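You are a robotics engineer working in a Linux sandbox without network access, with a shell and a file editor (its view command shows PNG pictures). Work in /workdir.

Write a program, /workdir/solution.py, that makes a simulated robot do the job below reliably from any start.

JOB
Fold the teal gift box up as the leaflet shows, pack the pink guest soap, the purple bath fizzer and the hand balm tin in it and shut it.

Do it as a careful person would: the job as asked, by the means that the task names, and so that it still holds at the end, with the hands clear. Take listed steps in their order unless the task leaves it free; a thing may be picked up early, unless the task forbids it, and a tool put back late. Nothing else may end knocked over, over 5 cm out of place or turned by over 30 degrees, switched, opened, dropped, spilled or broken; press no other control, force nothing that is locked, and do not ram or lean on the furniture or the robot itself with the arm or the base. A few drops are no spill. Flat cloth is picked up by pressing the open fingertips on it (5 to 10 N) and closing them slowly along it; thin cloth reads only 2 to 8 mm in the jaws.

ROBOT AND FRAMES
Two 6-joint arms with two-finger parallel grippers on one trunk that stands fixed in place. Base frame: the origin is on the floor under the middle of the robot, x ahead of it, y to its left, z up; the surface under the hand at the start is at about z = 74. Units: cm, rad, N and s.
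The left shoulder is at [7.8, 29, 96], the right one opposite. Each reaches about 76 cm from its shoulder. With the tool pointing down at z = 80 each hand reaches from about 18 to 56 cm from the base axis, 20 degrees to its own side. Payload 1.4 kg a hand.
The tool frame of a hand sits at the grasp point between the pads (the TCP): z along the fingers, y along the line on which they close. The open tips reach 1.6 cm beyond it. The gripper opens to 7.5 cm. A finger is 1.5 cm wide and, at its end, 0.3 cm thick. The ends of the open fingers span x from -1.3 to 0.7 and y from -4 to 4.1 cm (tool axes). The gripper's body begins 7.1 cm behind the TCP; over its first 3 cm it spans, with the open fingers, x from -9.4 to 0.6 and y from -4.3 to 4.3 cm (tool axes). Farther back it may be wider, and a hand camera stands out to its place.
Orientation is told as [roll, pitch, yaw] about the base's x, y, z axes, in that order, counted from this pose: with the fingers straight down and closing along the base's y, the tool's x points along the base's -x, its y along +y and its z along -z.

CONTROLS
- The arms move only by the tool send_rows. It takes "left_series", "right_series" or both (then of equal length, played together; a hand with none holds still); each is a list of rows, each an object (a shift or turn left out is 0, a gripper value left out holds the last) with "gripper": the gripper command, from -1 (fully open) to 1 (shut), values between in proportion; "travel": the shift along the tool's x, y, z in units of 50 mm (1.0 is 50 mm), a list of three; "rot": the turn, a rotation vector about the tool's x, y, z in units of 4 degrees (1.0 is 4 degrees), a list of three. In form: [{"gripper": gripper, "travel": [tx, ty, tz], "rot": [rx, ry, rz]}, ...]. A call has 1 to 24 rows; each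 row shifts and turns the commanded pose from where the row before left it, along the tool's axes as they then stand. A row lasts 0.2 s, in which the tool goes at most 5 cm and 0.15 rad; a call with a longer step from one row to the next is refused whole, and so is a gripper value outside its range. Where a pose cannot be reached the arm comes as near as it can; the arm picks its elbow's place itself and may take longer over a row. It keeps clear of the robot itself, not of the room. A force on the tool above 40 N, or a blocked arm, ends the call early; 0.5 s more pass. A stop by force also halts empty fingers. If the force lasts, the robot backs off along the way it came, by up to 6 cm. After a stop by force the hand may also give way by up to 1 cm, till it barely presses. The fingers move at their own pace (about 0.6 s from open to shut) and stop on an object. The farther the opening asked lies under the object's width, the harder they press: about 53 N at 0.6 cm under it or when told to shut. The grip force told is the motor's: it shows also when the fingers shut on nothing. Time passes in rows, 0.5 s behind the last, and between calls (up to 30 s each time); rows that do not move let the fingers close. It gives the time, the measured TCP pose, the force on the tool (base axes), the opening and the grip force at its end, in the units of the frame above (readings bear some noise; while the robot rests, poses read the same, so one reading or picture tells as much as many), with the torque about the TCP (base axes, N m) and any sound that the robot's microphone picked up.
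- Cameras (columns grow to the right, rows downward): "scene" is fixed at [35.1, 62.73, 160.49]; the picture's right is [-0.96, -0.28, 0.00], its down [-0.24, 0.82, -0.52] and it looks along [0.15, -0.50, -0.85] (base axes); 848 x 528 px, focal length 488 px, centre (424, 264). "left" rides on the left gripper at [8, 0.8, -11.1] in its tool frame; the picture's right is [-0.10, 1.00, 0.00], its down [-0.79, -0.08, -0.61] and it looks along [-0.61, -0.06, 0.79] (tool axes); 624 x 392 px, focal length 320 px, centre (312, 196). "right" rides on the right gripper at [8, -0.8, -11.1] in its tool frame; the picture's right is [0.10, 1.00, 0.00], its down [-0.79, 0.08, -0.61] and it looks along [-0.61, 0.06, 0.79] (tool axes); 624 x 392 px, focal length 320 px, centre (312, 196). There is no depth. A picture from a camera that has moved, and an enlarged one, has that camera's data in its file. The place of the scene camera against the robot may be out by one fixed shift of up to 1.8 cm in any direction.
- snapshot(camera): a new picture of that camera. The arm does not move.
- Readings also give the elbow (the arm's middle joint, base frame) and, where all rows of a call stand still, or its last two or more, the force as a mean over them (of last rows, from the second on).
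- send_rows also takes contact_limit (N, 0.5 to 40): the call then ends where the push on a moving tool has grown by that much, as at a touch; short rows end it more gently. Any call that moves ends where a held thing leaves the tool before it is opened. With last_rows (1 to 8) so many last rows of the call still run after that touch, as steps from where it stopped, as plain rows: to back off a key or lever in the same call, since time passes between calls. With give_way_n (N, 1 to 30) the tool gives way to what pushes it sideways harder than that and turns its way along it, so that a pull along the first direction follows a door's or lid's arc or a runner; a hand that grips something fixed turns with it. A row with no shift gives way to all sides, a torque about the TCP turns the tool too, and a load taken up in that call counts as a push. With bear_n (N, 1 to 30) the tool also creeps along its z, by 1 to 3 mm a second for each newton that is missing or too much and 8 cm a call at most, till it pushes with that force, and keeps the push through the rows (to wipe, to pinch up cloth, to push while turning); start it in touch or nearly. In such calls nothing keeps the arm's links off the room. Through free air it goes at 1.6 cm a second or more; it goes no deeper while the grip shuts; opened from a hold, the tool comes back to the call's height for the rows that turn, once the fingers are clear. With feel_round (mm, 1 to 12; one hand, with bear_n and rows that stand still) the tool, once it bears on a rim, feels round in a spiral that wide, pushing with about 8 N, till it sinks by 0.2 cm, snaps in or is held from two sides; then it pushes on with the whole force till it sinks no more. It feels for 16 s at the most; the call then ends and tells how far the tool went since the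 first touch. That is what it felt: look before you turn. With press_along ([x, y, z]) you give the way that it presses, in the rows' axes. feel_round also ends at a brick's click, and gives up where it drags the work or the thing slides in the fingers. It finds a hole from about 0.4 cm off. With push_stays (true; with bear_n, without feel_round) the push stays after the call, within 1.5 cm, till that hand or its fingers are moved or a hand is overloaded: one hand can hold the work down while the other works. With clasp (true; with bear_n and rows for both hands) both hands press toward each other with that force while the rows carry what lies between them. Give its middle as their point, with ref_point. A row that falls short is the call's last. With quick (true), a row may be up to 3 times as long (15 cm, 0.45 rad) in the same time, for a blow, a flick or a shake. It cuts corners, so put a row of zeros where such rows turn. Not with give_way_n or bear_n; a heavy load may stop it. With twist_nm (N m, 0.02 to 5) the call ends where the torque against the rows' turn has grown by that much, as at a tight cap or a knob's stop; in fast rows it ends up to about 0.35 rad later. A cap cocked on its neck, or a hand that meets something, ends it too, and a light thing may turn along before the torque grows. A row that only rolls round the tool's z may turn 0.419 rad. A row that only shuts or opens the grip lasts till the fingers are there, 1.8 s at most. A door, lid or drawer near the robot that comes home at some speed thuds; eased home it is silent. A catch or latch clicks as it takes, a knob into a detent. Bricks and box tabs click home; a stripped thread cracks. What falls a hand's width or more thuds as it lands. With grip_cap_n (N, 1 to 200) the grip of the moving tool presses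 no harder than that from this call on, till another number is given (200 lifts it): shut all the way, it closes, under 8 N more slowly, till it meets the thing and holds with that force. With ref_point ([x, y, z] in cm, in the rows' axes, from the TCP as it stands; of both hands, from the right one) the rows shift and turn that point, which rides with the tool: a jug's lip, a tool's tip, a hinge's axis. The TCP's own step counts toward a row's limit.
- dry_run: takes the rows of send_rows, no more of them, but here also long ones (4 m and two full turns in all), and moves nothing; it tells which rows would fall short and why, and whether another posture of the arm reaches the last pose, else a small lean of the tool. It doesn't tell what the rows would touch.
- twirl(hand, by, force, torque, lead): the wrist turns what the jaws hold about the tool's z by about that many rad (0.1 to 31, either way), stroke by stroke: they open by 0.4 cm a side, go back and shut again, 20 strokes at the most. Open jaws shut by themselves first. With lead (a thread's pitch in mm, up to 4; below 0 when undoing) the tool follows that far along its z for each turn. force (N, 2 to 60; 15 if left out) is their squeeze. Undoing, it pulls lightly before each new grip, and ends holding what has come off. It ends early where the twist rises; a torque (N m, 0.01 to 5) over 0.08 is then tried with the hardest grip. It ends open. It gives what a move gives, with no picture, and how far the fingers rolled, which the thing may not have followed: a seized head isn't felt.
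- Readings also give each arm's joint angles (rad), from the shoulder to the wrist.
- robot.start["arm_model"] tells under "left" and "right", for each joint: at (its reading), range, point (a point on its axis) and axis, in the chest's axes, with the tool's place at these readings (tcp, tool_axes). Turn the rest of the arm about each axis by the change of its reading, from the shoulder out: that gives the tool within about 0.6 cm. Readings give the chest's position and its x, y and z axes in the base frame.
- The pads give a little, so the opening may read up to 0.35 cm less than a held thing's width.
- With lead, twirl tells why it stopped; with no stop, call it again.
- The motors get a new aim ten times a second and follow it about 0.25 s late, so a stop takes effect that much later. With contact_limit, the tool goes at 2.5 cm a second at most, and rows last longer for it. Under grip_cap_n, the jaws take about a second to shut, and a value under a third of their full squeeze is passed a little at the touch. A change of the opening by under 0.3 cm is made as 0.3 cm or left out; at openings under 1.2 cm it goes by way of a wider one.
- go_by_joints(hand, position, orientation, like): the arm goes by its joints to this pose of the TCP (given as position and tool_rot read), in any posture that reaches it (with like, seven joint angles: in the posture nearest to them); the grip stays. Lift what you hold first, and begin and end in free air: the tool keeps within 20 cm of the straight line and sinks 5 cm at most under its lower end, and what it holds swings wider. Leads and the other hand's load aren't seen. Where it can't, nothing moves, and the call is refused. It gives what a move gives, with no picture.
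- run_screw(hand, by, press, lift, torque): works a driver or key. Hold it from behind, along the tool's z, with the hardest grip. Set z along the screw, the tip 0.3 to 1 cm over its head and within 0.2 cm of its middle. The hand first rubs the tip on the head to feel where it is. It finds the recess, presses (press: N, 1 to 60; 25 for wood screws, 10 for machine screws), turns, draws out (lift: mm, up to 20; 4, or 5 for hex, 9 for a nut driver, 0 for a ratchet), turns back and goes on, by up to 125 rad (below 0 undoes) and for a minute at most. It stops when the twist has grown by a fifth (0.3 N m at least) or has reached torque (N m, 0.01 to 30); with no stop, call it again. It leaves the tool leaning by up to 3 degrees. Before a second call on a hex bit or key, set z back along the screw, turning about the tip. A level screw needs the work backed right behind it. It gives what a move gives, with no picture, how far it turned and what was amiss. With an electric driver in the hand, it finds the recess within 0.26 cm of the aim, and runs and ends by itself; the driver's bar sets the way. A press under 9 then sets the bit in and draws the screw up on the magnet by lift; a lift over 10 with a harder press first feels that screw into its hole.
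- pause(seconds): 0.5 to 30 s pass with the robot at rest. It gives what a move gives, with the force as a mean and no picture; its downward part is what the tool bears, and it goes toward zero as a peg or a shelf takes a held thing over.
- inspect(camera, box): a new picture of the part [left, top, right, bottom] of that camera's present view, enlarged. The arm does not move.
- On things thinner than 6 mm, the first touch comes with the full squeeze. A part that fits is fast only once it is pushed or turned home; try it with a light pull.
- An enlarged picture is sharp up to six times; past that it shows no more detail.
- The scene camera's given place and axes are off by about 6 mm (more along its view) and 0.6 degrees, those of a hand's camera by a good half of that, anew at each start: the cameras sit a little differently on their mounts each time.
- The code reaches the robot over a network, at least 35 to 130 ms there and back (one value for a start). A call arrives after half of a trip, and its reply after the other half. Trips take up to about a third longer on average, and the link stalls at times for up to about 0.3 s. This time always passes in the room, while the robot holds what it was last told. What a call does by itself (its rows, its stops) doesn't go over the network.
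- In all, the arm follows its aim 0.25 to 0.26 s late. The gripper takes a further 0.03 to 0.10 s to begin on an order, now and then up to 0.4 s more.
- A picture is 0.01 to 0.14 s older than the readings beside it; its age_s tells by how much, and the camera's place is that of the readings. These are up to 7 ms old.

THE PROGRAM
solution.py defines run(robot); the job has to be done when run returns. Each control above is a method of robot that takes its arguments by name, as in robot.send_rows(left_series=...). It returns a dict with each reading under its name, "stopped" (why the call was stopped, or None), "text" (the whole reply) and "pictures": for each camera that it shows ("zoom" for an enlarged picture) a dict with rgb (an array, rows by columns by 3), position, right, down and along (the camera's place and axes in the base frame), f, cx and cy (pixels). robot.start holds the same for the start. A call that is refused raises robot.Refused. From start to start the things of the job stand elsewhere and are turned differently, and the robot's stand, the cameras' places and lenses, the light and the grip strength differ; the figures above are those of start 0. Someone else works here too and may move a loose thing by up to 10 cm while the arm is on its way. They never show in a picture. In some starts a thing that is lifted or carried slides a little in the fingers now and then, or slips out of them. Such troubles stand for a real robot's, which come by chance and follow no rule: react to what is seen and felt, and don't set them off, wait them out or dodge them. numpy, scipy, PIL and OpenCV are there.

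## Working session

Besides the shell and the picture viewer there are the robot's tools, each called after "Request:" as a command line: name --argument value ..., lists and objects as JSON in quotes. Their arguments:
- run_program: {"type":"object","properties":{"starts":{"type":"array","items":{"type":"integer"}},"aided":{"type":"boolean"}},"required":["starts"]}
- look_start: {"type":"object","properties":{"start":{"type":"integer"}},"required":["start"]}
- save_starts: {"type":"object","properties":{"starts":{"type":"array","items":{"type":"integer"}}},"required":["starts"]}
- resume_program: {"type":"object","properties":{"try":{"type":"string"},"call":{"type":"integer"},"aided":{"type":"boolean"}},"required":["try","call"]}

Start 0 reads:
time_s: 0.0
left_position: [30.21, 14.59, 100.81]
left_tool_rot: [0.002, -0.006, 0.0]
left_force: [0.1, 0.6, -0.1]
left_ft_torque: [-0.01, 0.0, -0.03]
left_grip_width: 7.5
left_gripper_force: 0.0
left_joint angles: [0.496, 0.204, 0.0, 1.485, 1.449, 1.576, 0.496]
left_elbow: [12.49, 26.49, 121.79]
right_position: [30.27, -14.28, 98.1]
right_tool_rot: [0.009, -0.004, -0.002]
right_force: [0.1, -0.4, 0.2]
right_ft_torque: [0.03, 0.02, -0.03]
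right_grip_width: 7.5
right_gripper_force: 0.0
right_joint angles: [0.499, 0.202, 0.0, 1.597, 1.335, 1.566, 0.501]
right_elbow: [12.41, -26.49, 121.9]
chest position: [0.0, -0.02, 95.99]
chest axes: [[1.0, -0.0002, 0.0], [0.0002, 1.0, 0.0], [0.0, 0.0, 1.0]]
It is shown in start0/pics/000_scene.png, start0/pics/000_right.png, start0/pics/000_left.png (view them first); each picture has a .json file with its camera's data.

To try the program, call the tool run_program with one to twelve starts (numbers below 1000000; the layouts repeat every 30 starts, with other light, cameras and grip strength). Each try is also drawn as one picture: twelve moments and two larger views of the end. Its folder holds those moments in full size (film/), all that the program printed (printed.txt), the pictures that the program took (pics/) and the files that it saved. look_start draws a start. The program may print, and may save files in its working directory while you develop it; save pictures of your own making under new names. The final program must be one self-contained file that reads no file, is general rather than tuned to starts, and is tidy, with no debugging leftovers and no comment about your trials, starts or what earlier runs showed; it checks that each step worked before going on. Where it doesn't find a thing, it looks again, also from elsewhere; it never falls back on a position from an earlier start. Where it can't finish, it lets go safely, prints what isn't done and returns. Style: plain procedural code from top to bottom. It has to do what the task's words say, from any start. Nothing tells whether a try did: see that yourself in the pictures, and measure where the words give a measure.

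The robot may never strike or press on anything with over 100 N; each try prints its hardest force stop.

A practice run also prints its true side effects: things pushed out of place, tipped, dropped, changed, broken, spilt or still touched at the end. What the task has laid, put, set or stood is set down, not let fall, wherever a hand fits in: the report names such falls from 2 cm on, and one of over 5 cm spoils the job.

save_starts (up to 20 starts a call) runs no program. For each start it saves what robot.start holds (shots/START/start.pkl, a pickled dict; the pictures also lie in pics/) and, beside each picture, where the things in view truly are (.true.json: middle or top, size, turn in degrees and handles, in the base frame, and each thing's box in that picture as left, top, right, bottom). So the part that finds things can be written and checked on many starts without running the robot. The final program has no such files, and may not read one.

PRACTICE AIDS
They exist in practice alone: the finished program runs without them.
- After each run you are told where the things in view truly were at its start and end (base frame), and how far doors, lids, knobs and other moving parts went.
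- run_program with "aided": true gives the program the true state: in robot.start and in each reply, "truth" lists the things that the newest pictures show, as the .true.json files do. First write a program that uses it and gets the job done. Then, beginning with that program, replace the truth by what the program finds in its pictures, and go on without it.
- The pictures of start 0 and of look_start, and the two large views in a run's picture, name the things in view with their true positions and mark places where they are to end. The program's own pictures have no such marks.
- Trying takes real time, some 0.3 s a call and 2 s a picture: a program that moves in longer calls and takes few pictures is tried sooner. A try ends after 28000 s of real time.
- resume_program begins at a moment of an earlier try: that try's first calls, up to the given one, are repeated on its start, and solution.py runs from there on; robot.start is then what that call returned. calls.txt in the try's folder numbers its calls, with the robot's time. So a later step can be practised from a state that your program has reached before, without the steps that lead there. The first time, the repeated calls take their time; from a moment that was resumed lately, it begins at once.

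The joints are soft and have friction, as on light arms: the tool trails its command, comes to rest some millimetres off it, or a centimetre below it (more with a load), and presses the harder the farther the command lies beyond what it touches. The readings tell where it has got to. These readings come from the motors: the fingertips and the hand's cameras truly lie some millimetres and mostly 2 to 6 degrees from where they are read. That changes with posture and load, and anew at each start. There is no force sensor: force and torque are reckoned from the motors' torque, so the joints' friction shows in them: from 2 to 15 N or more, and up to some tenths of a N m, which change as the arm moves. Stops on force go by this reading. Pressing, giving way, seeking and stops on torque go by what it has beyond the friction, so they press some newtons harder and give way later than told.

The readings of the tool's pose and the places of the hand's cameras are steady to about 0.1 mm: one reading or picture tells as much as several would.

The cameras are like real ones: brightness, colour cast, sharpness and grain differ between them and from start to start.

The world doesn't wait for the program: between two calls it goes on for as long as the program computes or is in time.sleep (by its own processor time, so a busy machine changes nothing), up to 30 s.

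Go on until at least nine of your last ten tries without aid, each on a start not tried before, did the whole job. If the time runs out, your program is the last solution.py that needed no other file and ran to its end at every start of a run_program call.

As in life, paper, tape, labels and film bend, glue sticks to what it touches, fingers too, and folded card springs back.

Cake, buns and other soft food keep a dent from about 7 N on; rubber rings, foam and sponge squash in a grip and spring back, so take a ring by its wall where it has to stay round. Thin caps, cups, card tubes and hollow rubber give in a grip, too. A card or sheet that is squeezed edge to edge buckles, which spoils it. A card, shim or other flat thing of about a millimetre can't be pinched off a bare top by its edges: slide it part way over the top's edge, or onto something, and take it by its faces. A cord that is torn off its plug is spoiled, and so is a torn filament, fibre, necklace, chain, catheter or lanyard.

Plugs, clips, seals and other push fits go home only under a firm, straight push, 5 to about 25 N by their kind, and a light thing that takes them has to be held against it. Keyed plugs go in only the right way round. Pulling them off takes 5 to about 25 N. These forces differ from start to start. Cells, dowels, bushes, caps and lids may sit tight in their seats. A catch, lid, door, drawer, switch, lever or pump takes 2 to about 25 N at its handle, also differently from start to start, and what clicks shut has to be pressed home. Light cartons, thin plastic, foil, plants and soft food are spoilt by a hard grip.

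```bash
cd /workdir; ls -laR . | head -50; cat start0/pics/*.json; nproc; free -g; python3 -V
```

```text
.:
total 16
drwxr-xr-x  4 agent agent 4096 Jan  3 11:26 .
drwxr-xr-x 22 root  root  4096 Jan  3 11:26 ..
drwxr-xr-x  2 agent agent 4096 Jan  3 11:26 pics
drwxr-xr-x  3 agent agent 4096 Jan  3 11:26 start0

./pics:
total 8
drwxr-xr-x 2 agent agent 4096 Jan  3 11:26 .
drwxr-xr-x 4 agent agent 4096 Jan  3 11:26 ..

./start0:
total 12
drwxr-xr-x 3 agent agent 4096 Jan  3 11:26 .
drwxr-xr-x 4 agent agent 4096 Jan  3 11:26 ..
drwxr-xr-x 2 agent agent 4096 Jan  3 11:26 pics

./start0/pics:
total 1192
drwxr-xr-x 2 agent agent   4096 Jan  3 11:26 .
drwxr-xr-x 3 agent agent   4096 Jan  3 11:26 ..
-rw-r--r-- 1 agent agent    197 Jan  1  1970 000_left.json
-rw-r--r-- 1 agent agent 302371 Jan  1  1970 000_left.png
-rw-r--r-- 1 agent agent    195 Jan  1  1970 000_right.json
-rw-r--r-- 1 agent agent 287564 Jan  1  1970 000_right.png
-rw-r--r-- 1 agent agent    196 Jan  1  1970 000_scene.json
-rw-r--r-- 1 agent agent 605931 Jan  1  1970 000_scene.png
{"position": [22.14, 15.47, 111.95], "right": [0.0986, 0.9951, 0.0032], "down": [0.7835, -0.0796, 0.6163], "along": [0.6135, -0.0582, -0.7875], "f": 319.9, "cx": 312.0, "cy": 196.0, "age_s": 0.044}{"position": [22.2, -15.19, 109.12], "right": [-0.0946, 0.9955, 0.0083], "down": [0.7846, 0.0695, 0.616], "along": [0.6127, 0.0648, -0.7876], "f": 319.9, "cx": 312.0, "cy": 196.0, "age_s": 0.023}{"position": [35.1, 62.73, 160.49], "right": [-0.9604, -0.2786, 0.0], "down": [-0.2373, 0.8182, -0.5236], "along": [0.1459, -0.5029, -0.8519], "f": 488.3, "cx": 424.0, "cy": 264.0, "age_s": 0.024}2
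               total        used        free      shared  buff/cache   available
Mem:               3           0           3           0           0           3
Swap:              0           0           0
Python 3.13.15
```

View /workdir/start0/pics/000_scene.png

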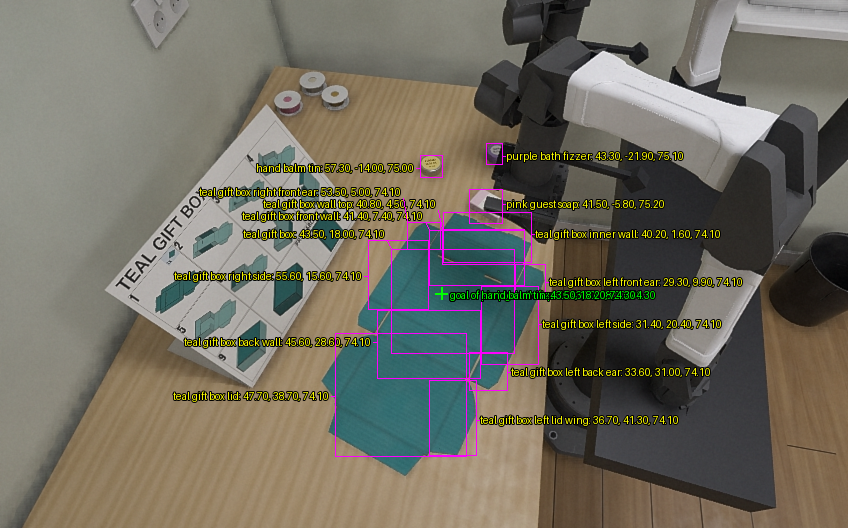

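View /workdir/start0/pics/000_right.png

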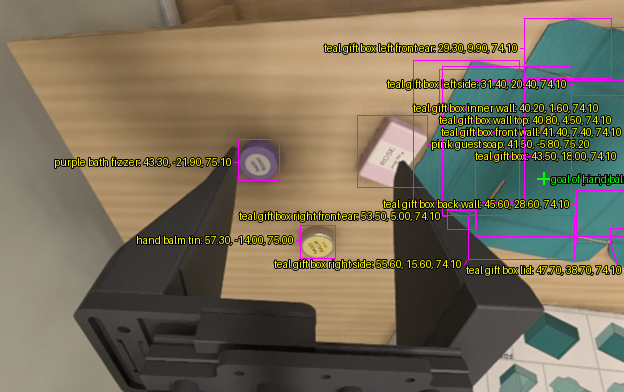

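View /workdir/start0/pics/000_left.png

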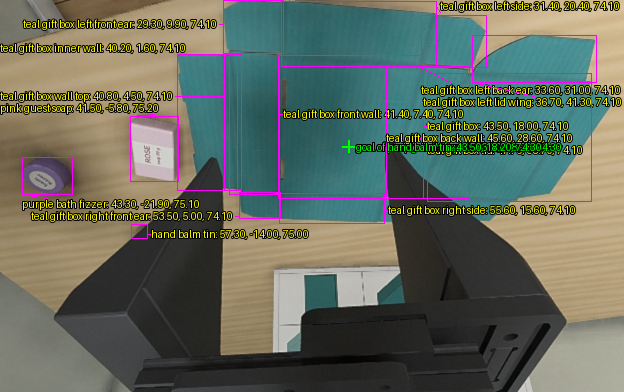

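Request:
save_starts --starts '[0,1,2,3,4,5,6,7,8,9,10,11,12,13,14,15,16,17,18,19]'

```text
shots/0: start.pkl, pics/000_scene.true.json, pics/000_right.true.json, pics/000_left.true.json
shots/1: start.pkl, pics/000_scene.true.json, pics/000_right.true.json, pics/000_left.true.json
shots/2: start.pkl, pics/000_scene.true.json, pics/000_right.true.json, pics/000_left.true.json
shots/3: start.pkl, pics/000_scene.true.json, pics/000_right.true.json, pics/000_left.true.json
shots/4: start.pkl, pics/000_scene.true.json, pics/000_right.true.json, pics/000_left.true.json
shots/5: start.pkl, pics/000_scene.true.json, pics/000_right.true.json, pics/000_left.true.json
shots/6: start.pkl, pics/000_scene.true.json, pics/000_right.true.json, pics/000_left.true.json
shots/7: start.pkl, pics/000_scene.true.json, pics/000_right.true.json, pics/000_left.true.json
shots/8: start.pkl, pics/000_scene.true.json, pics/000_right.true.json, pics/000_left.true.json
shots/9: start.pkl, pics/000_scene.true.json, pics/000_right.true.json, pics/000_left.true.json
shots/10: start.pkl, pics/000_scene.true.json, pics/000_right.true.json, pics/000_left.true.json
shots/11: start.pkl, pics/000_scene.true.json, pics/000_right.true.json, pics/000_left.true.json
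shots/12: start.pkl, pics/000_scene.true.json, pics/000_right.true.json, pics/000_left.true.json
shots/13: start.pkl, pics/000_scene.true.json, pics/000_right.true.json, pics/000_left.true.json
shots/14: start.pkl, pics/000_scene.true.json, pics/000_right.true.json, pics/000_left.true.json
shots/15: start.pkl, pics/000_scene.true.json, pics/000_right.true.json, pics/000_left.true.json
shots/16: start.pkl, pics/000_scene.true.json, pics/000_right.true.json, pics/000_left.true.json
shots/17: start.pkl, pics/000_scene.true.json, pics/000_right.true.json, pics/000_left.true.json
shots/18: start.pkl, pics/000_scene.true.json, pics/000_right.true.json, pics/000_left.true.json
shots/19: start.pkl, pics/000_scene.true.json, pics/000_right.true.json, pics/000_left.true.json
```

```bash
cd /workdir; ls -R shots/0; cat shots/0/pics/000_scene.true.json; python3 -c "
import pickle
s=pickle.load(open('shots/0/start.pkl','rb'))
for k,v in s.items():
    if k=='pictures':
        for c,p in v.items(): print(c,{a:(b if a!='rgb' else b.shape) for a,b in p.items()})
    else: print(k,repr(v))
"
```

```text
shots/0:
pics
start.pkl

shots/0/pics:
000_left.json
000_left.png
000_left.true.json
000_right.json
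000_right.png
000_right.true.json
000_scene.json
000_scene.png
000_scene.true.json
{"time_s": 0.0, "things": [{"name": "teal gift box", "centre": [43.5, 18.0, 74.1], "size": [19.3, 16.3, 0.3], "yaw": -11.0, "tilt": 0, "foot_top_z": [74.0, 74.3], "box": [391, 249, 514, 353]}, {"name": "pink guest soap", "centre": [41.5, -5.8, 75.2], "size": [7.8, 5.0, 2.4], "yaw": 159.0, "tilt": 0, "foot_top_z": [74.0, 76.4], "box": [469, 189, 502, 223]}, {"name": "teal gift box inside", "top": [43.5, 18.2, 74.3], "size": [16.6, 12.6], "yaw": -11.0}, {"name": "purple bath fizzer", "centre": [43.3, -21.9, 75.1], "size": [4.8, 4.8, 2.2], "yaw": -155.0, "tilt": 0, "foot_top_z": [74.0, 76.2], "box": [486, 143, 502, 164]}, {"name": "hand balm tin", "centre": [57.3, -14.0, 75.0], "size": [5.2, 5.2, 2.0], "yaw": -154.0, "tilt": 0, "foot_top_z": [74.0, 76.0], "box": [420, 155, 442, 177]}, {"name": "teal gift box left front ear", "centre": [29.3, 9.9, 74.1], "handles": [[29.9, 7.5, 74.1]], "moves": "turns", "axis": [-0.98, 0.2, 0.0], "pivot": [29.8, 12.8, 74.1], "now": -0.0, "shut_open": [90.0, 0.0], "box": [515, 264, 545, 296]}, {"name": "teal gift box left side", "centre": [31.4, 20.4, 74.1], "moves": "turns", "axis": [0.2, 0.98, 0.0], "pivot": [34.1, 19.9, 74.1], "now": 0.0, "shut_open": [90.0, 0.0], "box": [481, 286, 538, 364]}, {"name": "teal gift box front wall", "centre": [41.4, 7.4, 74.1], "moves": "turns", "axis": [-0.98, 0.2, 0.0], "pivot": [41.9, 10.0, 74.1], "now": -0.0, "shut_open": [90.0, 0.0], "box": [429, 230, 524, 285]}, {"name": "teal gift box wall top", "centre": [40.8, 4.5, 74.1], "moves": "turns", "axis": [-0.98, 0.2, 0.0], "pivot": [40.9, 4.8, 74.1], "now": -0.0, "shut_open": [90.0, 0.0], "box": [442, 229, 524, 264]}, {"name": "teal gift box inner wall", "centre": [40.2, 1.6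, 74.1], "handles": [[39.9, -0.2, 74.1]], "moves": "turns", "axis": [-0.98, 0.2, 0.0], "pivot": [40.7, 4.1, 74.1], "now": -0.0, "shut_open": [90.0, 0.0], "box": [443, 212, 531, 262]}, {"name": "teal gift box left back ear", "centre": [33.6, 31.0, 74.1], "handles": [[35.1, 33.0, 74.1]], "moves": "turns", "axis": [0.98, -0.2, 0.0], "pivot": [32.9, 28.1, 74.1], "now": 0.0, "shut_open": [90.0, 0.0], "box": [469, 352, 507, 390]}, {"name": "teal gift box back wall", "centre": [45.6, 28.6, 74.1], "moves": "turns", "axis": [0.98, -0.2, 0.0], "pivot": [45.1, 26.0, 74.1], "now": -0.0, "shut_open": [90.0, 0.0], "box": [377, 310, 480, 378]}, {"name": "teal gift box right front ear", "centre": [53.5, 5.0, 74.1], "handles": [[52.6, 2.9, 74.1]], "moves": "turns", "axis": [-0.98, 0.2, 0.0], "pivot": [54.1, 7.9, 74.1], "now": -0.0, "shut_open": [90.0, 0.0], "box": [407, 222, 440, 249]}, {"name": "teal gift box right side", "centre": [55.6, 15.6, 74.1], "moves": "turns", "axis": [-0.2, -0.98, 0.0], "pivot": [53.0, 16.1, 74.1], "now": 0.0, "shut_open": [90.0, 0.0], "box": [368, 240, 428, 309]}, {"name": "teal gift box left lid wing", "centre": [36.7, 41.3, 74.1], "handles": [[35.3, 42.8, 74.1]], "moves": "turns", "axis": [0.2, 0.98, 0.0], "pivot": [38.7, 40.5, 74.1], "now": 0.0, "shut_open": [90.0, 0.0], "box": [429, 380, 476, 455]}, {"name": "teal gift box lid", "centre": [47.7, 38.7, 74.1], "moves": "turns", "axis": [0.98, -0.2, 0.0], "pivot": [46.2, 31.2, 74.1], "now": 0.0, "shut_open": [90.0, 0.0], "box": [335, 333, 466, 456]}]}stopped None
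text 'time_s: 0.0\nleft_position: [30.21, 14.59, 100.81]\nleft_tool_rot: [0.002, -0.006, 0.0]\nleft_force: [0.1, 0.6, -0.1]\nleft_ft_torque: [-0.01, 0.0, -0.03]\nleft_grip_width: 7.5\nleft_gripper_force: 0.0\nleft_joint angles: [0.496, 0.204, 0.0, 1.485, 1.449, 1.576, 0.496]\nleft_elbow: [12.49, 26.49, 121.79]\nright_position: [30.27, -14.28, 98.1]\nright_tool_rot: [0.009, -0.004, -0.002]\nright_force: [0.1, -0.4, 0.2]\nright_ft_torque: [0.03, 0.02, -0.03]\nright_grip_width: 7.5\nright_gripper_force: 0.0\nright_joint angles: [0.499, 0.202, 0.0, 1.597, 1.335, 1.566, 0.501]\nright_elbow: [12.41, -26.49, 121.9]\nchest position: [0.0, -0.02, 95.99]\nchest axes: [[1.0, -0.0002, 0.0], [0.0002, 1.0, 0.0], [0.0, 0.0, 1.0]]'
time_s 0.0
left_position [30.21, 14.59, 100.81]
left_tool_rot [0.002, -0.006, 0.0]
left_force [0.1, 0.6, -0.1]
left_ft_torque [-0.01, 0.0, -0.03]
left_grip_width 7.5
left_gripper_force 0.0
left_joint angles [0.496, 0.204, 0.0, 1.485, 1.449, 1.576, 0.496]
left_elbow [12.49, 26.49, 121.79]
right_position [30.27, -14.28, 98.1]
right_tool_rot [0.009, -0.004, -0.002]
right_force [0.1, -0.4, 0.2]
right_ft_torque [0.03, 0.02, -0.03]
right_grip_width 7.5
right_gripper_force 0.0
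right_joint angles [0.499, 0.202, 0.0, 1.597, 1.335, 1.566, 0.501]
right_elbow [12.41, -26.49, 121.9]
chest position [0.0, -0.02, 95.99]
chest axes [[1.0, -0.0002, 0.0], [0.0002, 1.0, 0.0], [0.0, 0.0, 1.0]]
scene {'position': array([ 35.1 ,  62.73, 160.49]), 'right': array([-0.9604, -0.2786,  0.    ]), 'down': array([-0.2373,  0.8182, -0.5236]), 'along': array([ 0.1459, -0.5029, -0.8519]), 'f': 488.3, 'cx': 424.0, 'cy': 264.0, 'age_s': 0.024, 'rgb': (528, 848, 3)}
right {'position': array([ 22.2 , -15.19, 109.12]), 'right': array([-0.0946,  0.9955,  0.0083]), 'down': array([0.7846, 0.0695, 0.616 ]), 'along': array([ 0.6127,  0.0648, -0.7876]), 'f': 319.9, 'cx': 312.0, 'cy': 196.0, 'age_s': 0.023, 'rgb': (392, 624, 3)}
left {'position': array([ 22.14,  15.47, 111.95]), 'right': array([0.0986, 0.9951, 0.0032]), 'down': array([ 0.7835, -0.0796,  0.6163]), 'along': array([ 0.6135, -0.0582, -0.7875]), 'f': 319.9, 'cx': 312.0, 'cy': 196.0, 'age_s': 0.044, 'rgb': (392, 624, 3)}
arm_model {'left': {'at': [0.4962, 0.2049, 0.0, 1.4858, 1.44775, 1.57533, 0.4962], 'range': [[-2.58309, 3.01942], [-1.53589, 2.05949], [0.0, 0.0], [0.03491, 3.05433], [-1.53589, 1.53589], [0.03491, 3.10669], [-2.05949, 2.05949]], 'point': [[6.0, 30.0, -4.09], [7.76, 29.05, 0.0], [7.76, 29.05, 0.0], [12.48, 26.49, 25.85], [34.5, 14.57, 28.87], [38.0, 12.68, 21.48], [34.54, 14.57, 17.94]], 'axis': [[0.0, 0.0, -1.0], [0.4761, 0.8794, 0.0], [0.0, 0.0, 0.0], [0.4761, 0.8794, 0.0], [0.4761, 0.8794, 0.0], [0.8794, -0.4761, 0.0031], [-0.0049, -0.0026, 1.0]], 'slides': [False, False, False, False, False, False, False], 'tcp': [30.21, 14.6, 4.82], 'tool_axes': [[-1.0, 0.0, -0.0049], [0.0, 1.0, 0.0026], [0.0049, 0.0026, -1.0]]}, 'right': {'at': [0.49847, 0.20298, 0.0, 1.59645, 1.33518, 1.56486, 0.50039], 'range': [[-2.58309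, 3.01942], [-1.53589, 2.05949], [0.0, 0.0], [0.03491, 3.05433], [-1.53589, 1.53589], [0.03491, 3.10669], [-2.05949, 2.05949]], 'point': [[6.0, -30.0, -4.09], [7.76, -29.04, 0.0], [7.76, -29.04, 0.0], [12.43, -26.5, 25.86], [34.58, -14.44, 26.15], [38.1, -12.53, 18.77], [34.64, -14.39, 15.22]], 'axis': [[0.0, 0.0, 1.0], [-0.4781, 0.8783, 0.0], [0.0, 0.0, 0.0], [-0.4781, 0.8783, 0.0], [-0.4781, 0.8783, 0.0], [-0.8783, -0.4781, -0.007], [0.0033, 0.0086, -1.0]], 'slides': [False, False, False, False, False, False, False], 'tcp': [30.28, -14.27, 2.1], 'tool_axes': [[-1.0, 0.0019, -0.0033], [0.0019, 1.0, 0.0086], [0.0033, 0.0086, -1.0]]}}
```

View /workdir/shots/0/pics/000_scene.png

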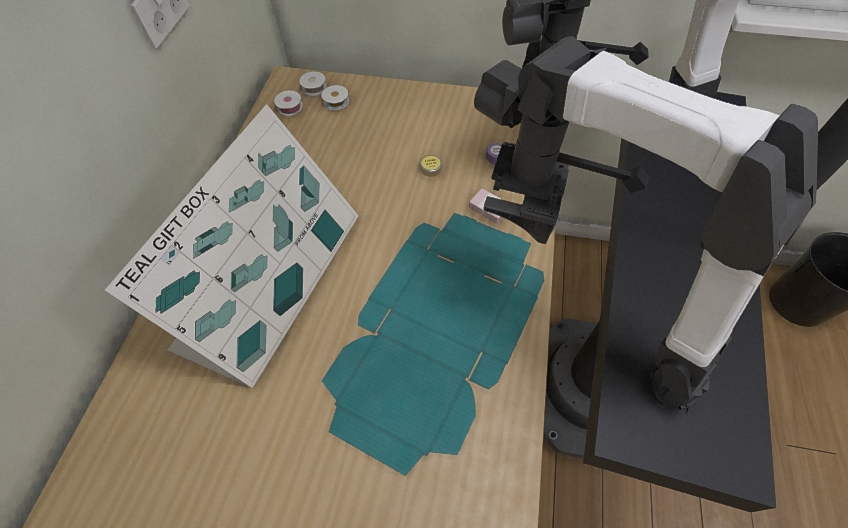

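```bash
cd /workdir; cat > solution.py <<'E'
from PIL import Image
def run(robot):
    for i,b in enumerate([[100,100,365,395],[140,230,260,330],[180,180,300,280],[220,130,340,230],[180,280,300,380],[240,180,360,330],[310,195,560,485],[400,200,560,310],[340,300,520,420]]):
        r=robot.inspect(camera="scene",box=b)
        p=r["pictures"]["zoom"]
        print({k:(v if k!='rgb' else v.shape) for k,v in p.items()})
        print(r['text'])
        Image.fromarray(p["rgb"]).save(f"z{i}.png")
E
python3 - <<'E'
import json,glob
from PIL import Image
for s in range(20):
    T={}
    for c in ['scene','left','right']:
        for t in json.load(open(f'shots/{s}/pics/000_{c}.true.json'))['things']:
            T[t['name']]=t
    print(s,[(n.split()[-1],T[n]['centre'],T[n]['size'],T[n]['yaw']) for n in ['teal gift box','pink guest soap','purple bath fizzer','hand balm tin'] if n in T], [n for n in T if 'teal' not in n and n not in ['pink guest soap','purple bath fizzer','hand balm tin']])
W=Image.new('RGB',(424*4,264*5))
for s in range(20):
    W.paste(Image.open(f'shots/{s}/pics/000_scene.png').resize((424,264)),((s%4)*424,(s//4)*264))
W.save('all.png')
E
```

```text
0 [('box', [43.5, 18.0, 74.1], [19.3, 16.3, 0.3], -11.0), ('soap', [41.5, -5.8, 75.2], [7.8, 5.0, 2.4], 159.0), ('fizzer', [43.3, -21.9, 75.1], [4.8, 4.8, 2.2], -155.0), ('tin', [57.3, -14.0, 75.0], [5.2, 5.2, 2.0], -154.0)] []
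1 [('box', [54.2, 24.8, 74.1], [19.3, 16.3, 0.3], 31.0), ('soap', [62.9, -3.1, 75.2], [7.8, 5.0, 2.4], -98.0), ('fizzer', [51.6, -2.7, 75.1], [4.8, 4.8, 2.2], -151.0), ('tin', [66.6, -12.1, 75.0], [5.2, 5.2, 2.0], 176.0)] []
2 [('box', [38.1, 13.1, 74.1], [19.3, 16.3, 0.3], -27.0), ('soap', [52.1, -16.4, 75.2], [7.8, 5.0, 2.4], -11.0), ('fizzer', [35.2, -14.7, 75.1], [4.8, 4.8, 2.2], 91.0), ('tin', [55.1, -6.9, 75.0], [5.2, 5.2, 2.0], -87.0)] []
3 [('box', [48.8, 18.4, 74.1], [19.3, 16.3, 0.3], 22.0), ('soap', [57.4, -26.8, 75.2], [7.8, 5.0, 2.4], -153.0), ('fizzer', [56.6, -13.9, 75.1], [4.8, 4.8, 2.2], 150.0), ('tin', [66.9, -18.8, 75.0], [5.2, 5.2, 2.0], 170.0)] []
4 [('box', [44.8, 10.0, 74.1], [19.3, 16.3, 0.3], 21.0), ('soap', [28.5, -8.1, 75.2], [7.8, 5.0, 2.4], 30.0), ('fizzer', [62.3, -15.3, 75.1], [4.8, 4.8, 2.2], -79.0), ('tin', [44.8, -24.2, 75.0], [5.2, 5.2, 2.0], 58.0)] []
5 [('box', [40.3, 14.0, 74.1], [19.3, 16.3, 0.3], -25.0), ('soap', [27.7, -12.7, 75.2], [7.8, 5.0, 2.4], -155.0), ('fizzer', [46.4, -19.9, 75.1], [4.8, 4.8, 2.2], 36.0), ('tin', [51.9, -7.7, 75.0], [5.2, 5.2, 2.0], -65.0)] []
6 [('box', [41.8, 10.7, 74.1], [19.3, 16.3, 0.3], 22.0), ('soap', [35.2, -20.5, 75.2], [7.8, 5.0, 2.4], 167.0), ('fizzer', [34.1, -35.7, 75.1], [4.8, 4.8, 2.2], 1.0), ('tin', [60.3, -18.3, 75.0], [5.2, 5.2, 2.0], -156.0)] []
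7 [('box', [38.5, 31.3, 74.1], [19.3, 16.3, 0.3], -35.0), ('soap', [36.0, -3.5, 75.2], [7.8, 5.0, 2.4], 18.0), ('fizzer', [45.2, 2.2, 75.1], [4.8, 4.8, 2.2], 44.0), ('tin', [54.6, -18.2, 75.0], [5.2, 5.2, 2.0], 67.0)] []
8 [('box', [53.0, 31.0, 74.1], [19.3, 16.3, 0.3], 126.0), ('soap', [57.4, -9.9, 75.2], [7.8, 5.0, 2.4], 166.0), ('fizzer', [33.7, -15.8, 75.1], [4.8, 4.8, 2.2], -110.0), ('tin', [51.2, -17.9, 75.0], [5.2, 5.2, 2.0], 108.0)] []
9 [('box', [48.1, 11.8, 74.1], [19.3, 16.3, 0.3], 18.0), ('soap', [27.8, -25.7, 75.2], [7.8, 5.0, 2.4], 158.0), ('fizzer', [37.7, -14.0, 75.1], [4.8, 4.8, 2.2], -139.0), ('tin', [62.2, -19.1, 75.0], [5.2, 5.2, 2.0], -160.0)] []
10 [('box', [40.6, 21.3, 74.1], [19.3, 16.3, 0.3], 10.0), ('soap', [43.9, -3.6, 75.2], [7.8, 5.0, 2.4], 65.0), ('fizzer', [33.0, -14.0, 75.1], [4.8, 4.8, 2.2], -59.0), ('tin', [49.2, -19.0, 75.0], [5.2, 5.2, 2.0], 65.0)] []
11 [('box', [52.6, 13.5, 74.1], [19.3, 16.3, 0.3], 10.0), ('soap', [30.8, -21.1, 75.2], [7.8, 5.0, 2.4], 98.0), ('fizzer', [42.1, -9.0, 75.1], [4.8, 4.8, 2.2], -127.0), ('tin', [39.8, -30.5, 75.0], [5.2, 5.2, 2.0], -10.0)] []
12 [('box', [46.6, 1.7, 74.1], [19.3, 16.3, 0.3], 16.0), ('soap', [33.2, -24.7, 75.2], [7.8, 5.0, 2.4], 127.0), ('fizzer', [53.7, -24.5, 75.1], [4.8, 4.8, 2.2], 91.0), ('tin', [66.7, -18.0, 75.0], [5.2, 5.2, 2.0], -74.0)] []
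13 [('box', [42.8, 32.4, 74.1], [19.3, 16.3, 0.3], 39.0), ('soap', [40.3, -8.1, 75.2], [7.8, 5.0, 2.4], -120.0), ('fizzer', [63.1, -13.6, 75.1], [4.8, 4.8, 2.2], 83.0), ('tin', [28.6, 9.5, 75.0], [5.2, 5.2, 2.0], 166.0)] []
14 [('box', [50.8, 25.0, 74.1], [19.3, 16.3, 0.3], -18.0), ('soap', [44.7, -12.1, 75.2], [7.8, 5.0, 2.4], 20.0), ('fizzer', [58.6, -16.3, 75.1], [4.8, 4.8, 2.2], -147.0), ('tin', [40.3, -24.5, 75.0], [5.2, 5.2, 2.0], -174.0)] []
15 [('box', [49.4, 32.4, 74.1], [19.3, 16.3, 0.3], 151.0), ('soap', [51.5, -7.3, 75.2], [7.8, 5.0, 2.4], -18.0), ('fizzer', [55.6, -17.1, 75.1], [4.8, 4.8, 2.2], 145.0), ('tin', [67.4, 4.8, 75.0], [5.2, 5.2, 2.0], 108.0)] []
16 [('box', [44.9, 20.9, 74.1], [19.3, 16.3, 0.3], 16.0), ('soap', [25.9, -15.4, 75.2], [7.8, 5.0, 2.4], 178.0), ('fizzer', [47.8, -22.4, 75.1], [4.8, 4.8, 2.2], -103.0), ('tin', [46.6, -5.8, 75.0], [5.2, 5.2, 2.0], 58.0)] []
17 [('box', [45.2, 3.5, 74.1], [19.3, 16.3, 0.3], 33.0), ('soap', [30.5, -16.9, 75.2], [7.8, 5.0, 2.4], -63.0), ('fizzer', [30.9, -26.8, 75.1], [4.8, 4.8, 2.2], 47.0), ('tin', [64.7, -18.5, 75.0], [5.2, 5.2, 2.0], 150.0)] []
18 [('box', [41.6, 11.6, 74.1], [19.3, 16.3, 0.3], 17.0), ('soap', [29.4, -14.4, 75.2], [7.8, 5.0, 2.4], -113.0), ('fizzer', [48.6, -14.2, 75.1], [4.8, 4.8, 2.2], 37.0), ('tin', [52.4, -26.2, 75.0], [5.2, 5.2, 2.0], 71.0)] []
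19 [('box', [44.6, 3.5, 74.1], [19.3, 16.3, 0.3], 31.0), ('soap', [63.0, -29.8, 75.2], [7.8, 5.0, 2.4], 112.0), ('fizzer', [37.5, -24.0, 75.1], [4.8, 4.8, 2.2], -78.0), ('tin', [50.2, -27.7, 75.0], [5.2, 5.2, 2.0], 166.0)] []
```

Request:
run_program --starts '[0]' --aided true

```text
start 0: the program ran to its end; ended at 3 s after 9 calls; force stops 0; side effects: none; picture: runs/002_start0/film.png
truly, at the start (base frame, cm): teal gift box middle [43.5, 18.0, 74.1], turned -11.0 degrees; pink guest soap middle [41.5, -5.8, 75.2], turned 159.0 degrees; teal gift box inside top [43.5, 18.2, 74.3], turned -11.0 degrees; purple bath fizzer middle [43.3, -21.9, 75.1], turned -155.0 degrees; hand balm tin middle [57.3, -14.0, 75.0], turned -154.0 degrees; teal gift box left front ear middle [29.3, 9.9, 74.1], turned to -0.0 degrees (shut 90.0, open 0.0); teal gift box left side middle [31.4, 20.4, 74.1], turned to 0.0 degrees (shut 90.0, open 0.0); teal gift box front wall middle [41.4, 7.4, 74.1], turned to -0.0 degrees (shut 90.0, open 0.0); teal gift box wall top middle [40.8, 4.5, 74.1], turned to -0.0 degrees (shut 90.0, open 0.0); teal gift box inner wall middle [40.2, 1.6, 74.1], turned to -0.0 degrees (shut 90.0, open 0.0); teal gift box left back ear middle [33.6, 31.0, 74.1], turned to 0.0 degrees (shut 90.0, open 0.0); teal gift box back wall middle [45.6, 28.6, 74.1], turned to -0.0 degrees (shut 90.0, open 0.0); teal gift box right front ear middle [53.5, 5.0, 74.1], turned to -0.0 degrees (shut 90.0, open 0.0); teal gift box right side middle [55.6, 15.6, 74.1], turned to 0.0 degrees (shut 90.0, open 0.0); teal gift box left lid wing middle [36.7, 41.3, 74.1], turned to 0.0 degrees (shut 90.0, open 0.0); teal gift box lid middle [47.7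, 38.7, 74.1], turned to 0.0 degrees (shut 90.0, open 0.0)
truly, at the end (base frame, cm): teal gift box middle [43.5, 18.0, 74.1], turned -11.0 degrees; pink guest soap middle [41.5, -5.8, 75.2], turned 159.0 degrees; teal gift box inside top [43.5, 18.2, 74.3], turned -11.0 degrees; purple bath fizzer middle [43.3, -21.9, 75.1], turned -155.0 degrees; hand balm tin middle [57.3, -14.0, 75.0], turned -154.0 degrees; teal gift box left front ear middle [29.3, 9.9, 74.1], turned to -0.0 degrees (shut 90.0, open 0.0); teal gift box left side middle [31.4, 20.4, 74.1], turned to 0.0 degrees (shut 90.0, open 0.0); teal gift box front wall middle [41.4, 7.4, 74.1], turned to -0.0 degrees (shut 90.0, open 0.0); teal gift box wall top middle [40.8, 4.5, 74.1], turned to -0.0 degrees (shut 90.0, open 0.0); teal gift box inner wall middle [40.2, 1.6, 74.1], turned to -0.0 degrees (shut 90.0, open 0.0); teal gift box left back ear middle [33.6, 31.0, 74.1], turned to 0.0 degrees (shut 90.0, open 0.0); teal gift box back wall middle [45.6, 28.6, 74.1], turned to -0.0 degrees (shut 90.0, open 0.0); teal gift box right front ear middle [53.5, 5.0, 74.1], turned to -0.0 degrees (shut 90.0, open 0.0); teal gift box right side middle [55.6, 15.6, 74.1], turned to 0.0 degrees (shut 90.0, open 0.0); teal gift box left lid wing middle [36.7, 41.3, 74.1], turned to 0.0 degrees (shut 90.0, open 0.0); teal gift box lid middle [47.7, 38.7, 74.1], turned to 0.0 degrees (shut 90.0, open 0.0)
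truly, parts that move: teal gift box left front ear turns from 90 (shut) to 0 (open) degrees: -0 at the start, -0 to -0 on the way, -0 at the end; teal gift box left side turns from 90 (shut) to 0 (open) degrees: 0 at the start, 0 to 0 on the way, 0 at the end; teal gift box front wall turns from 90 (shut) to 0 (open) degrees: -0 at the start, -0 to -0 on the way, -0 at the end; teal gift box wall top turns from 90 (shut) to 0 (open) degrees: -0 at the start, -0 to -0 on the way, -0 at the end; teal gift box inner wall turns from 90 (shut) to 0 (open) degrees: -0 at the start, -0 to -0 on the way, -0 at the end; teal gift box left back ear turns from 90 (shut) to 0 (open) degrees: 0 at the start, 0 to 0 on the way, 0 at the end; teal gift box back wall turns from 90 (shut) to 0 (open) degrees: -0 at the start, -0 to -0 on the way, -0 at the end; teal gift box right front ear turns from 90 (shut) to 0 (open) degrees: -0 at the start, -0 to -0 on the way, -0 at the end
28, 'rgb': (528, 848, 3)}
1.79 times; it has an f, cx and cy of its own
{'position': array([ 35.1 ,  62.73, 160.49]), 'right': array([-0.9604, -0.2786,  0.    ]), 'down': array([-0.2373,  0.8182, -0.5236]), 'along': array([ 0.1459, -0.5029, -0.8519]), 'f': 2578.2, 'cx': 1606.7, 'cy': 179.5, 'age_s': 0.036, 'rgb': (528, 848, 3)}
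5.28 times; it has an f, cx and cy of its own
{'position': array([ 35.1 ,  62.73, 160.49]), 'right': array([-0.9604, -0.2786,  0.    ]), 'down': array([-0.2373,  0.8182, -0.5236]), 'along': array([ 0.1459, -0.5029, -0.8519]), 'f': 2578.2, 'cx': 1395.5, 'cy': 443.5, 'age_s': 0.024, 'rgb': (528, 848, 3)}
5.28 times; it has an f, cx and cy of its own
{'position': array([ 35.1 ,  62.73, 160.49]), 'right': array([-0.9604, -0.2786,  0.    ]), 'down': array([-0.2373,  0.8182, -0.5236]), 'along': array([ 0.1459, -0.5029, -0.8519]), 'f': 2578.2, 'cx': 1184.3, 'cy': 707.5, 'age_s': 0.035, 'rgb': (528, 848, 3)}
5.28 times; it has an f, cx and cy of its own
{'position': array([ 35.1 ,  62.73, 160.49]), 'right': array([-0.9604, -0.2786,  0.    ]), 'down': array([-0.2373,  0.8182, -0.5236]), 'along': array([ 0.1459, -0.5029, -0.8519]), 'f': 2578.2, 'cx': 1395.5, 'cy': -84.5, 'age_s': 0.023, 'rgb': (528, 848, 3)}
5.28 times; it has an f, cx and cy of its own
{'position': array([ 35.1 ,  62.73, 160.49]), 'right': array([-0.9604, -0.2786,  0.    ]), 'down': array([-0.2373,  0.8182, -0.5236]), 'along': array([ 0.1459, -0.5029, -0.8519]), 'f': 1718.8, 'cx': 860.5, 'cy': 295.7, 'age_s': 0.041, 'rgb': (528, 848, 3)}
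3.52 times; it has an f, cx and cy of its own
{'position': array([ 35.1 ,  62.73, 160.49]), 'right': array([-0.9604, -0.2786,  0.    ]), 'down': array([-0.2373,  0.8182, -0.5236]), 'along': array([ 0.1459, -0.5029, -0.8519]), 'f': 889.0, 'cx': 404.0, 'cy': 125.6, 'age_s': 0.042, 'rgb': (528, 848, 3)}
1.82 times; it has an f, cx and cy of its own
{'position': array([ 35.1 ,  62.73, 160.49]), 'right': array([-0.9604, -0.2786,  0.    ]), 'down': array([-0.2373,  0.8182, -0.5236]), 'along': array([ 0.1459, -0.5029, -0.8519]), 'f': 2343.8, 'cx': 155.2, 'cy': 307.2, 'age_s': 0.041, 'rgb': (528, 848, 3)}
4.80 times; it has an f, cx and cy of its own
{'position': array([ 35.1 ,  62.73, 160.49]), 'right': array([-0.9604, -0.2786,  0.    ]), 'down': array([-0.2373,  0.8182, -0.5236]), 'along': array([ 0.1459, -0.5029, -0.8519]), 'f': 2148.5, 'cx': 397.6, 'cy': -158.4, 'age_s': 0.039, 'rgb': (528, 848, 3)}
4.40 times; it has an f, cx and cy of its own
```

View /workdir/all.png

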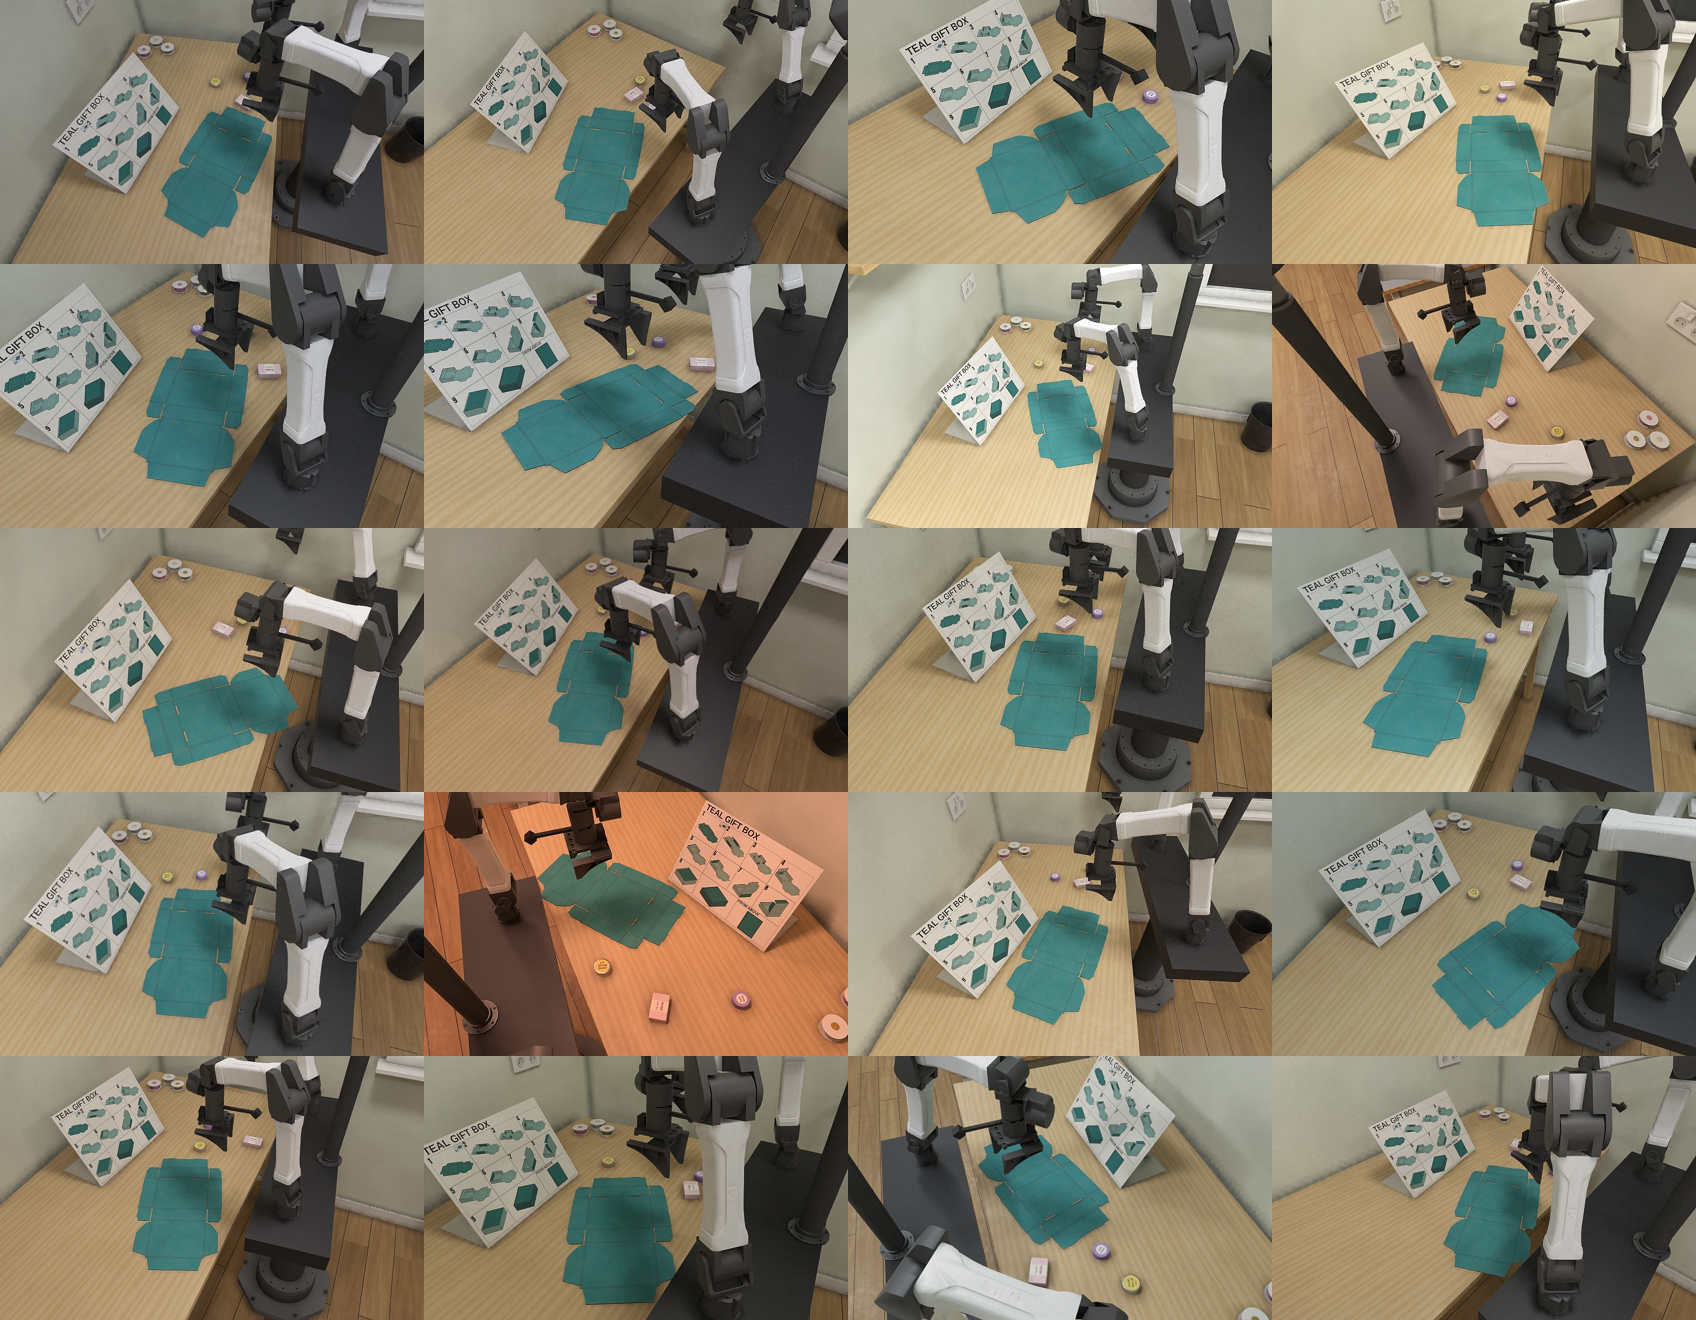

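```bash
cd /workdir; ls runs/002_start0 runs/002_start0/*; cat runs/002_start0/calls.txt | head; ls
```

```text
runs/002_start0/calls.txt
runs/002_start0/film.png
runs/002_start0/printed.txt
runs/002_start0/solution.py
runs/002_start0/z0.png
runs/002_start0/z1.png
runs/002_start0/z2.png
runs/002_start0/z3.png
runs/002_start0/z4.png
runs/002_start0/z5.png
runs/002_start0/z6.png
runs/002_start0/z7.png
runs/002_start0/z8.png

runs/002_start0:
calls.txt
film
film.png
pics
printed.txt
solution.py
z0.png
z1.png
z2.png
z3.png
z4.png
z5.png
z6.png
z7.png
z8.png

runs/002_start0/film:
00_0s.png
01_0s.png
02_0s.png
03_0s.png
04_0s.png
05_0s.png
06_3s.png
07_3s.png
08_3s.png
09_3s.png
10_3s.png
11_3s.png

runs/002_start0/pics:
000_left.json
000_left.png
000_right.json
000_right.png
000_scene.json
000_scene.png
001_zoom.json
001_zoom.png
002_zoom.json
002_zoom.png
003_zoom.json
003_zoom.png
004_zoom.json
004_zoom.png
005_zoom.json
005_zoom.png
006_zoom.json
006_zoom.png
007_zoom.json
007_zoom.png
008_zoom.json
008_zoom.png
009_zoom.json
009_zoom.png
1 0.1 s inspect
2 0.4 s inspect
3 0.7 s inspect
4 1.0 s inspect
5 1.4 s inspect
6 1.7 s inspect
7 2.0 s inspect
8 2.3 s inspect
9 2.7 s inspect
all.png
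pics
runs
shots
solution.py
start0
```

```bash
cd /workdir; python3 - <<'E'
from PIL import Image
W=Image.new('RGB',(848*2,528*3))
for i in range(6):
    W.paste(Image.open(f'runs/002_start0/z{i}.png'),((i%2)*848,(i//2)*528))
W.save('a.png')
E
```

```text
(no output)
```

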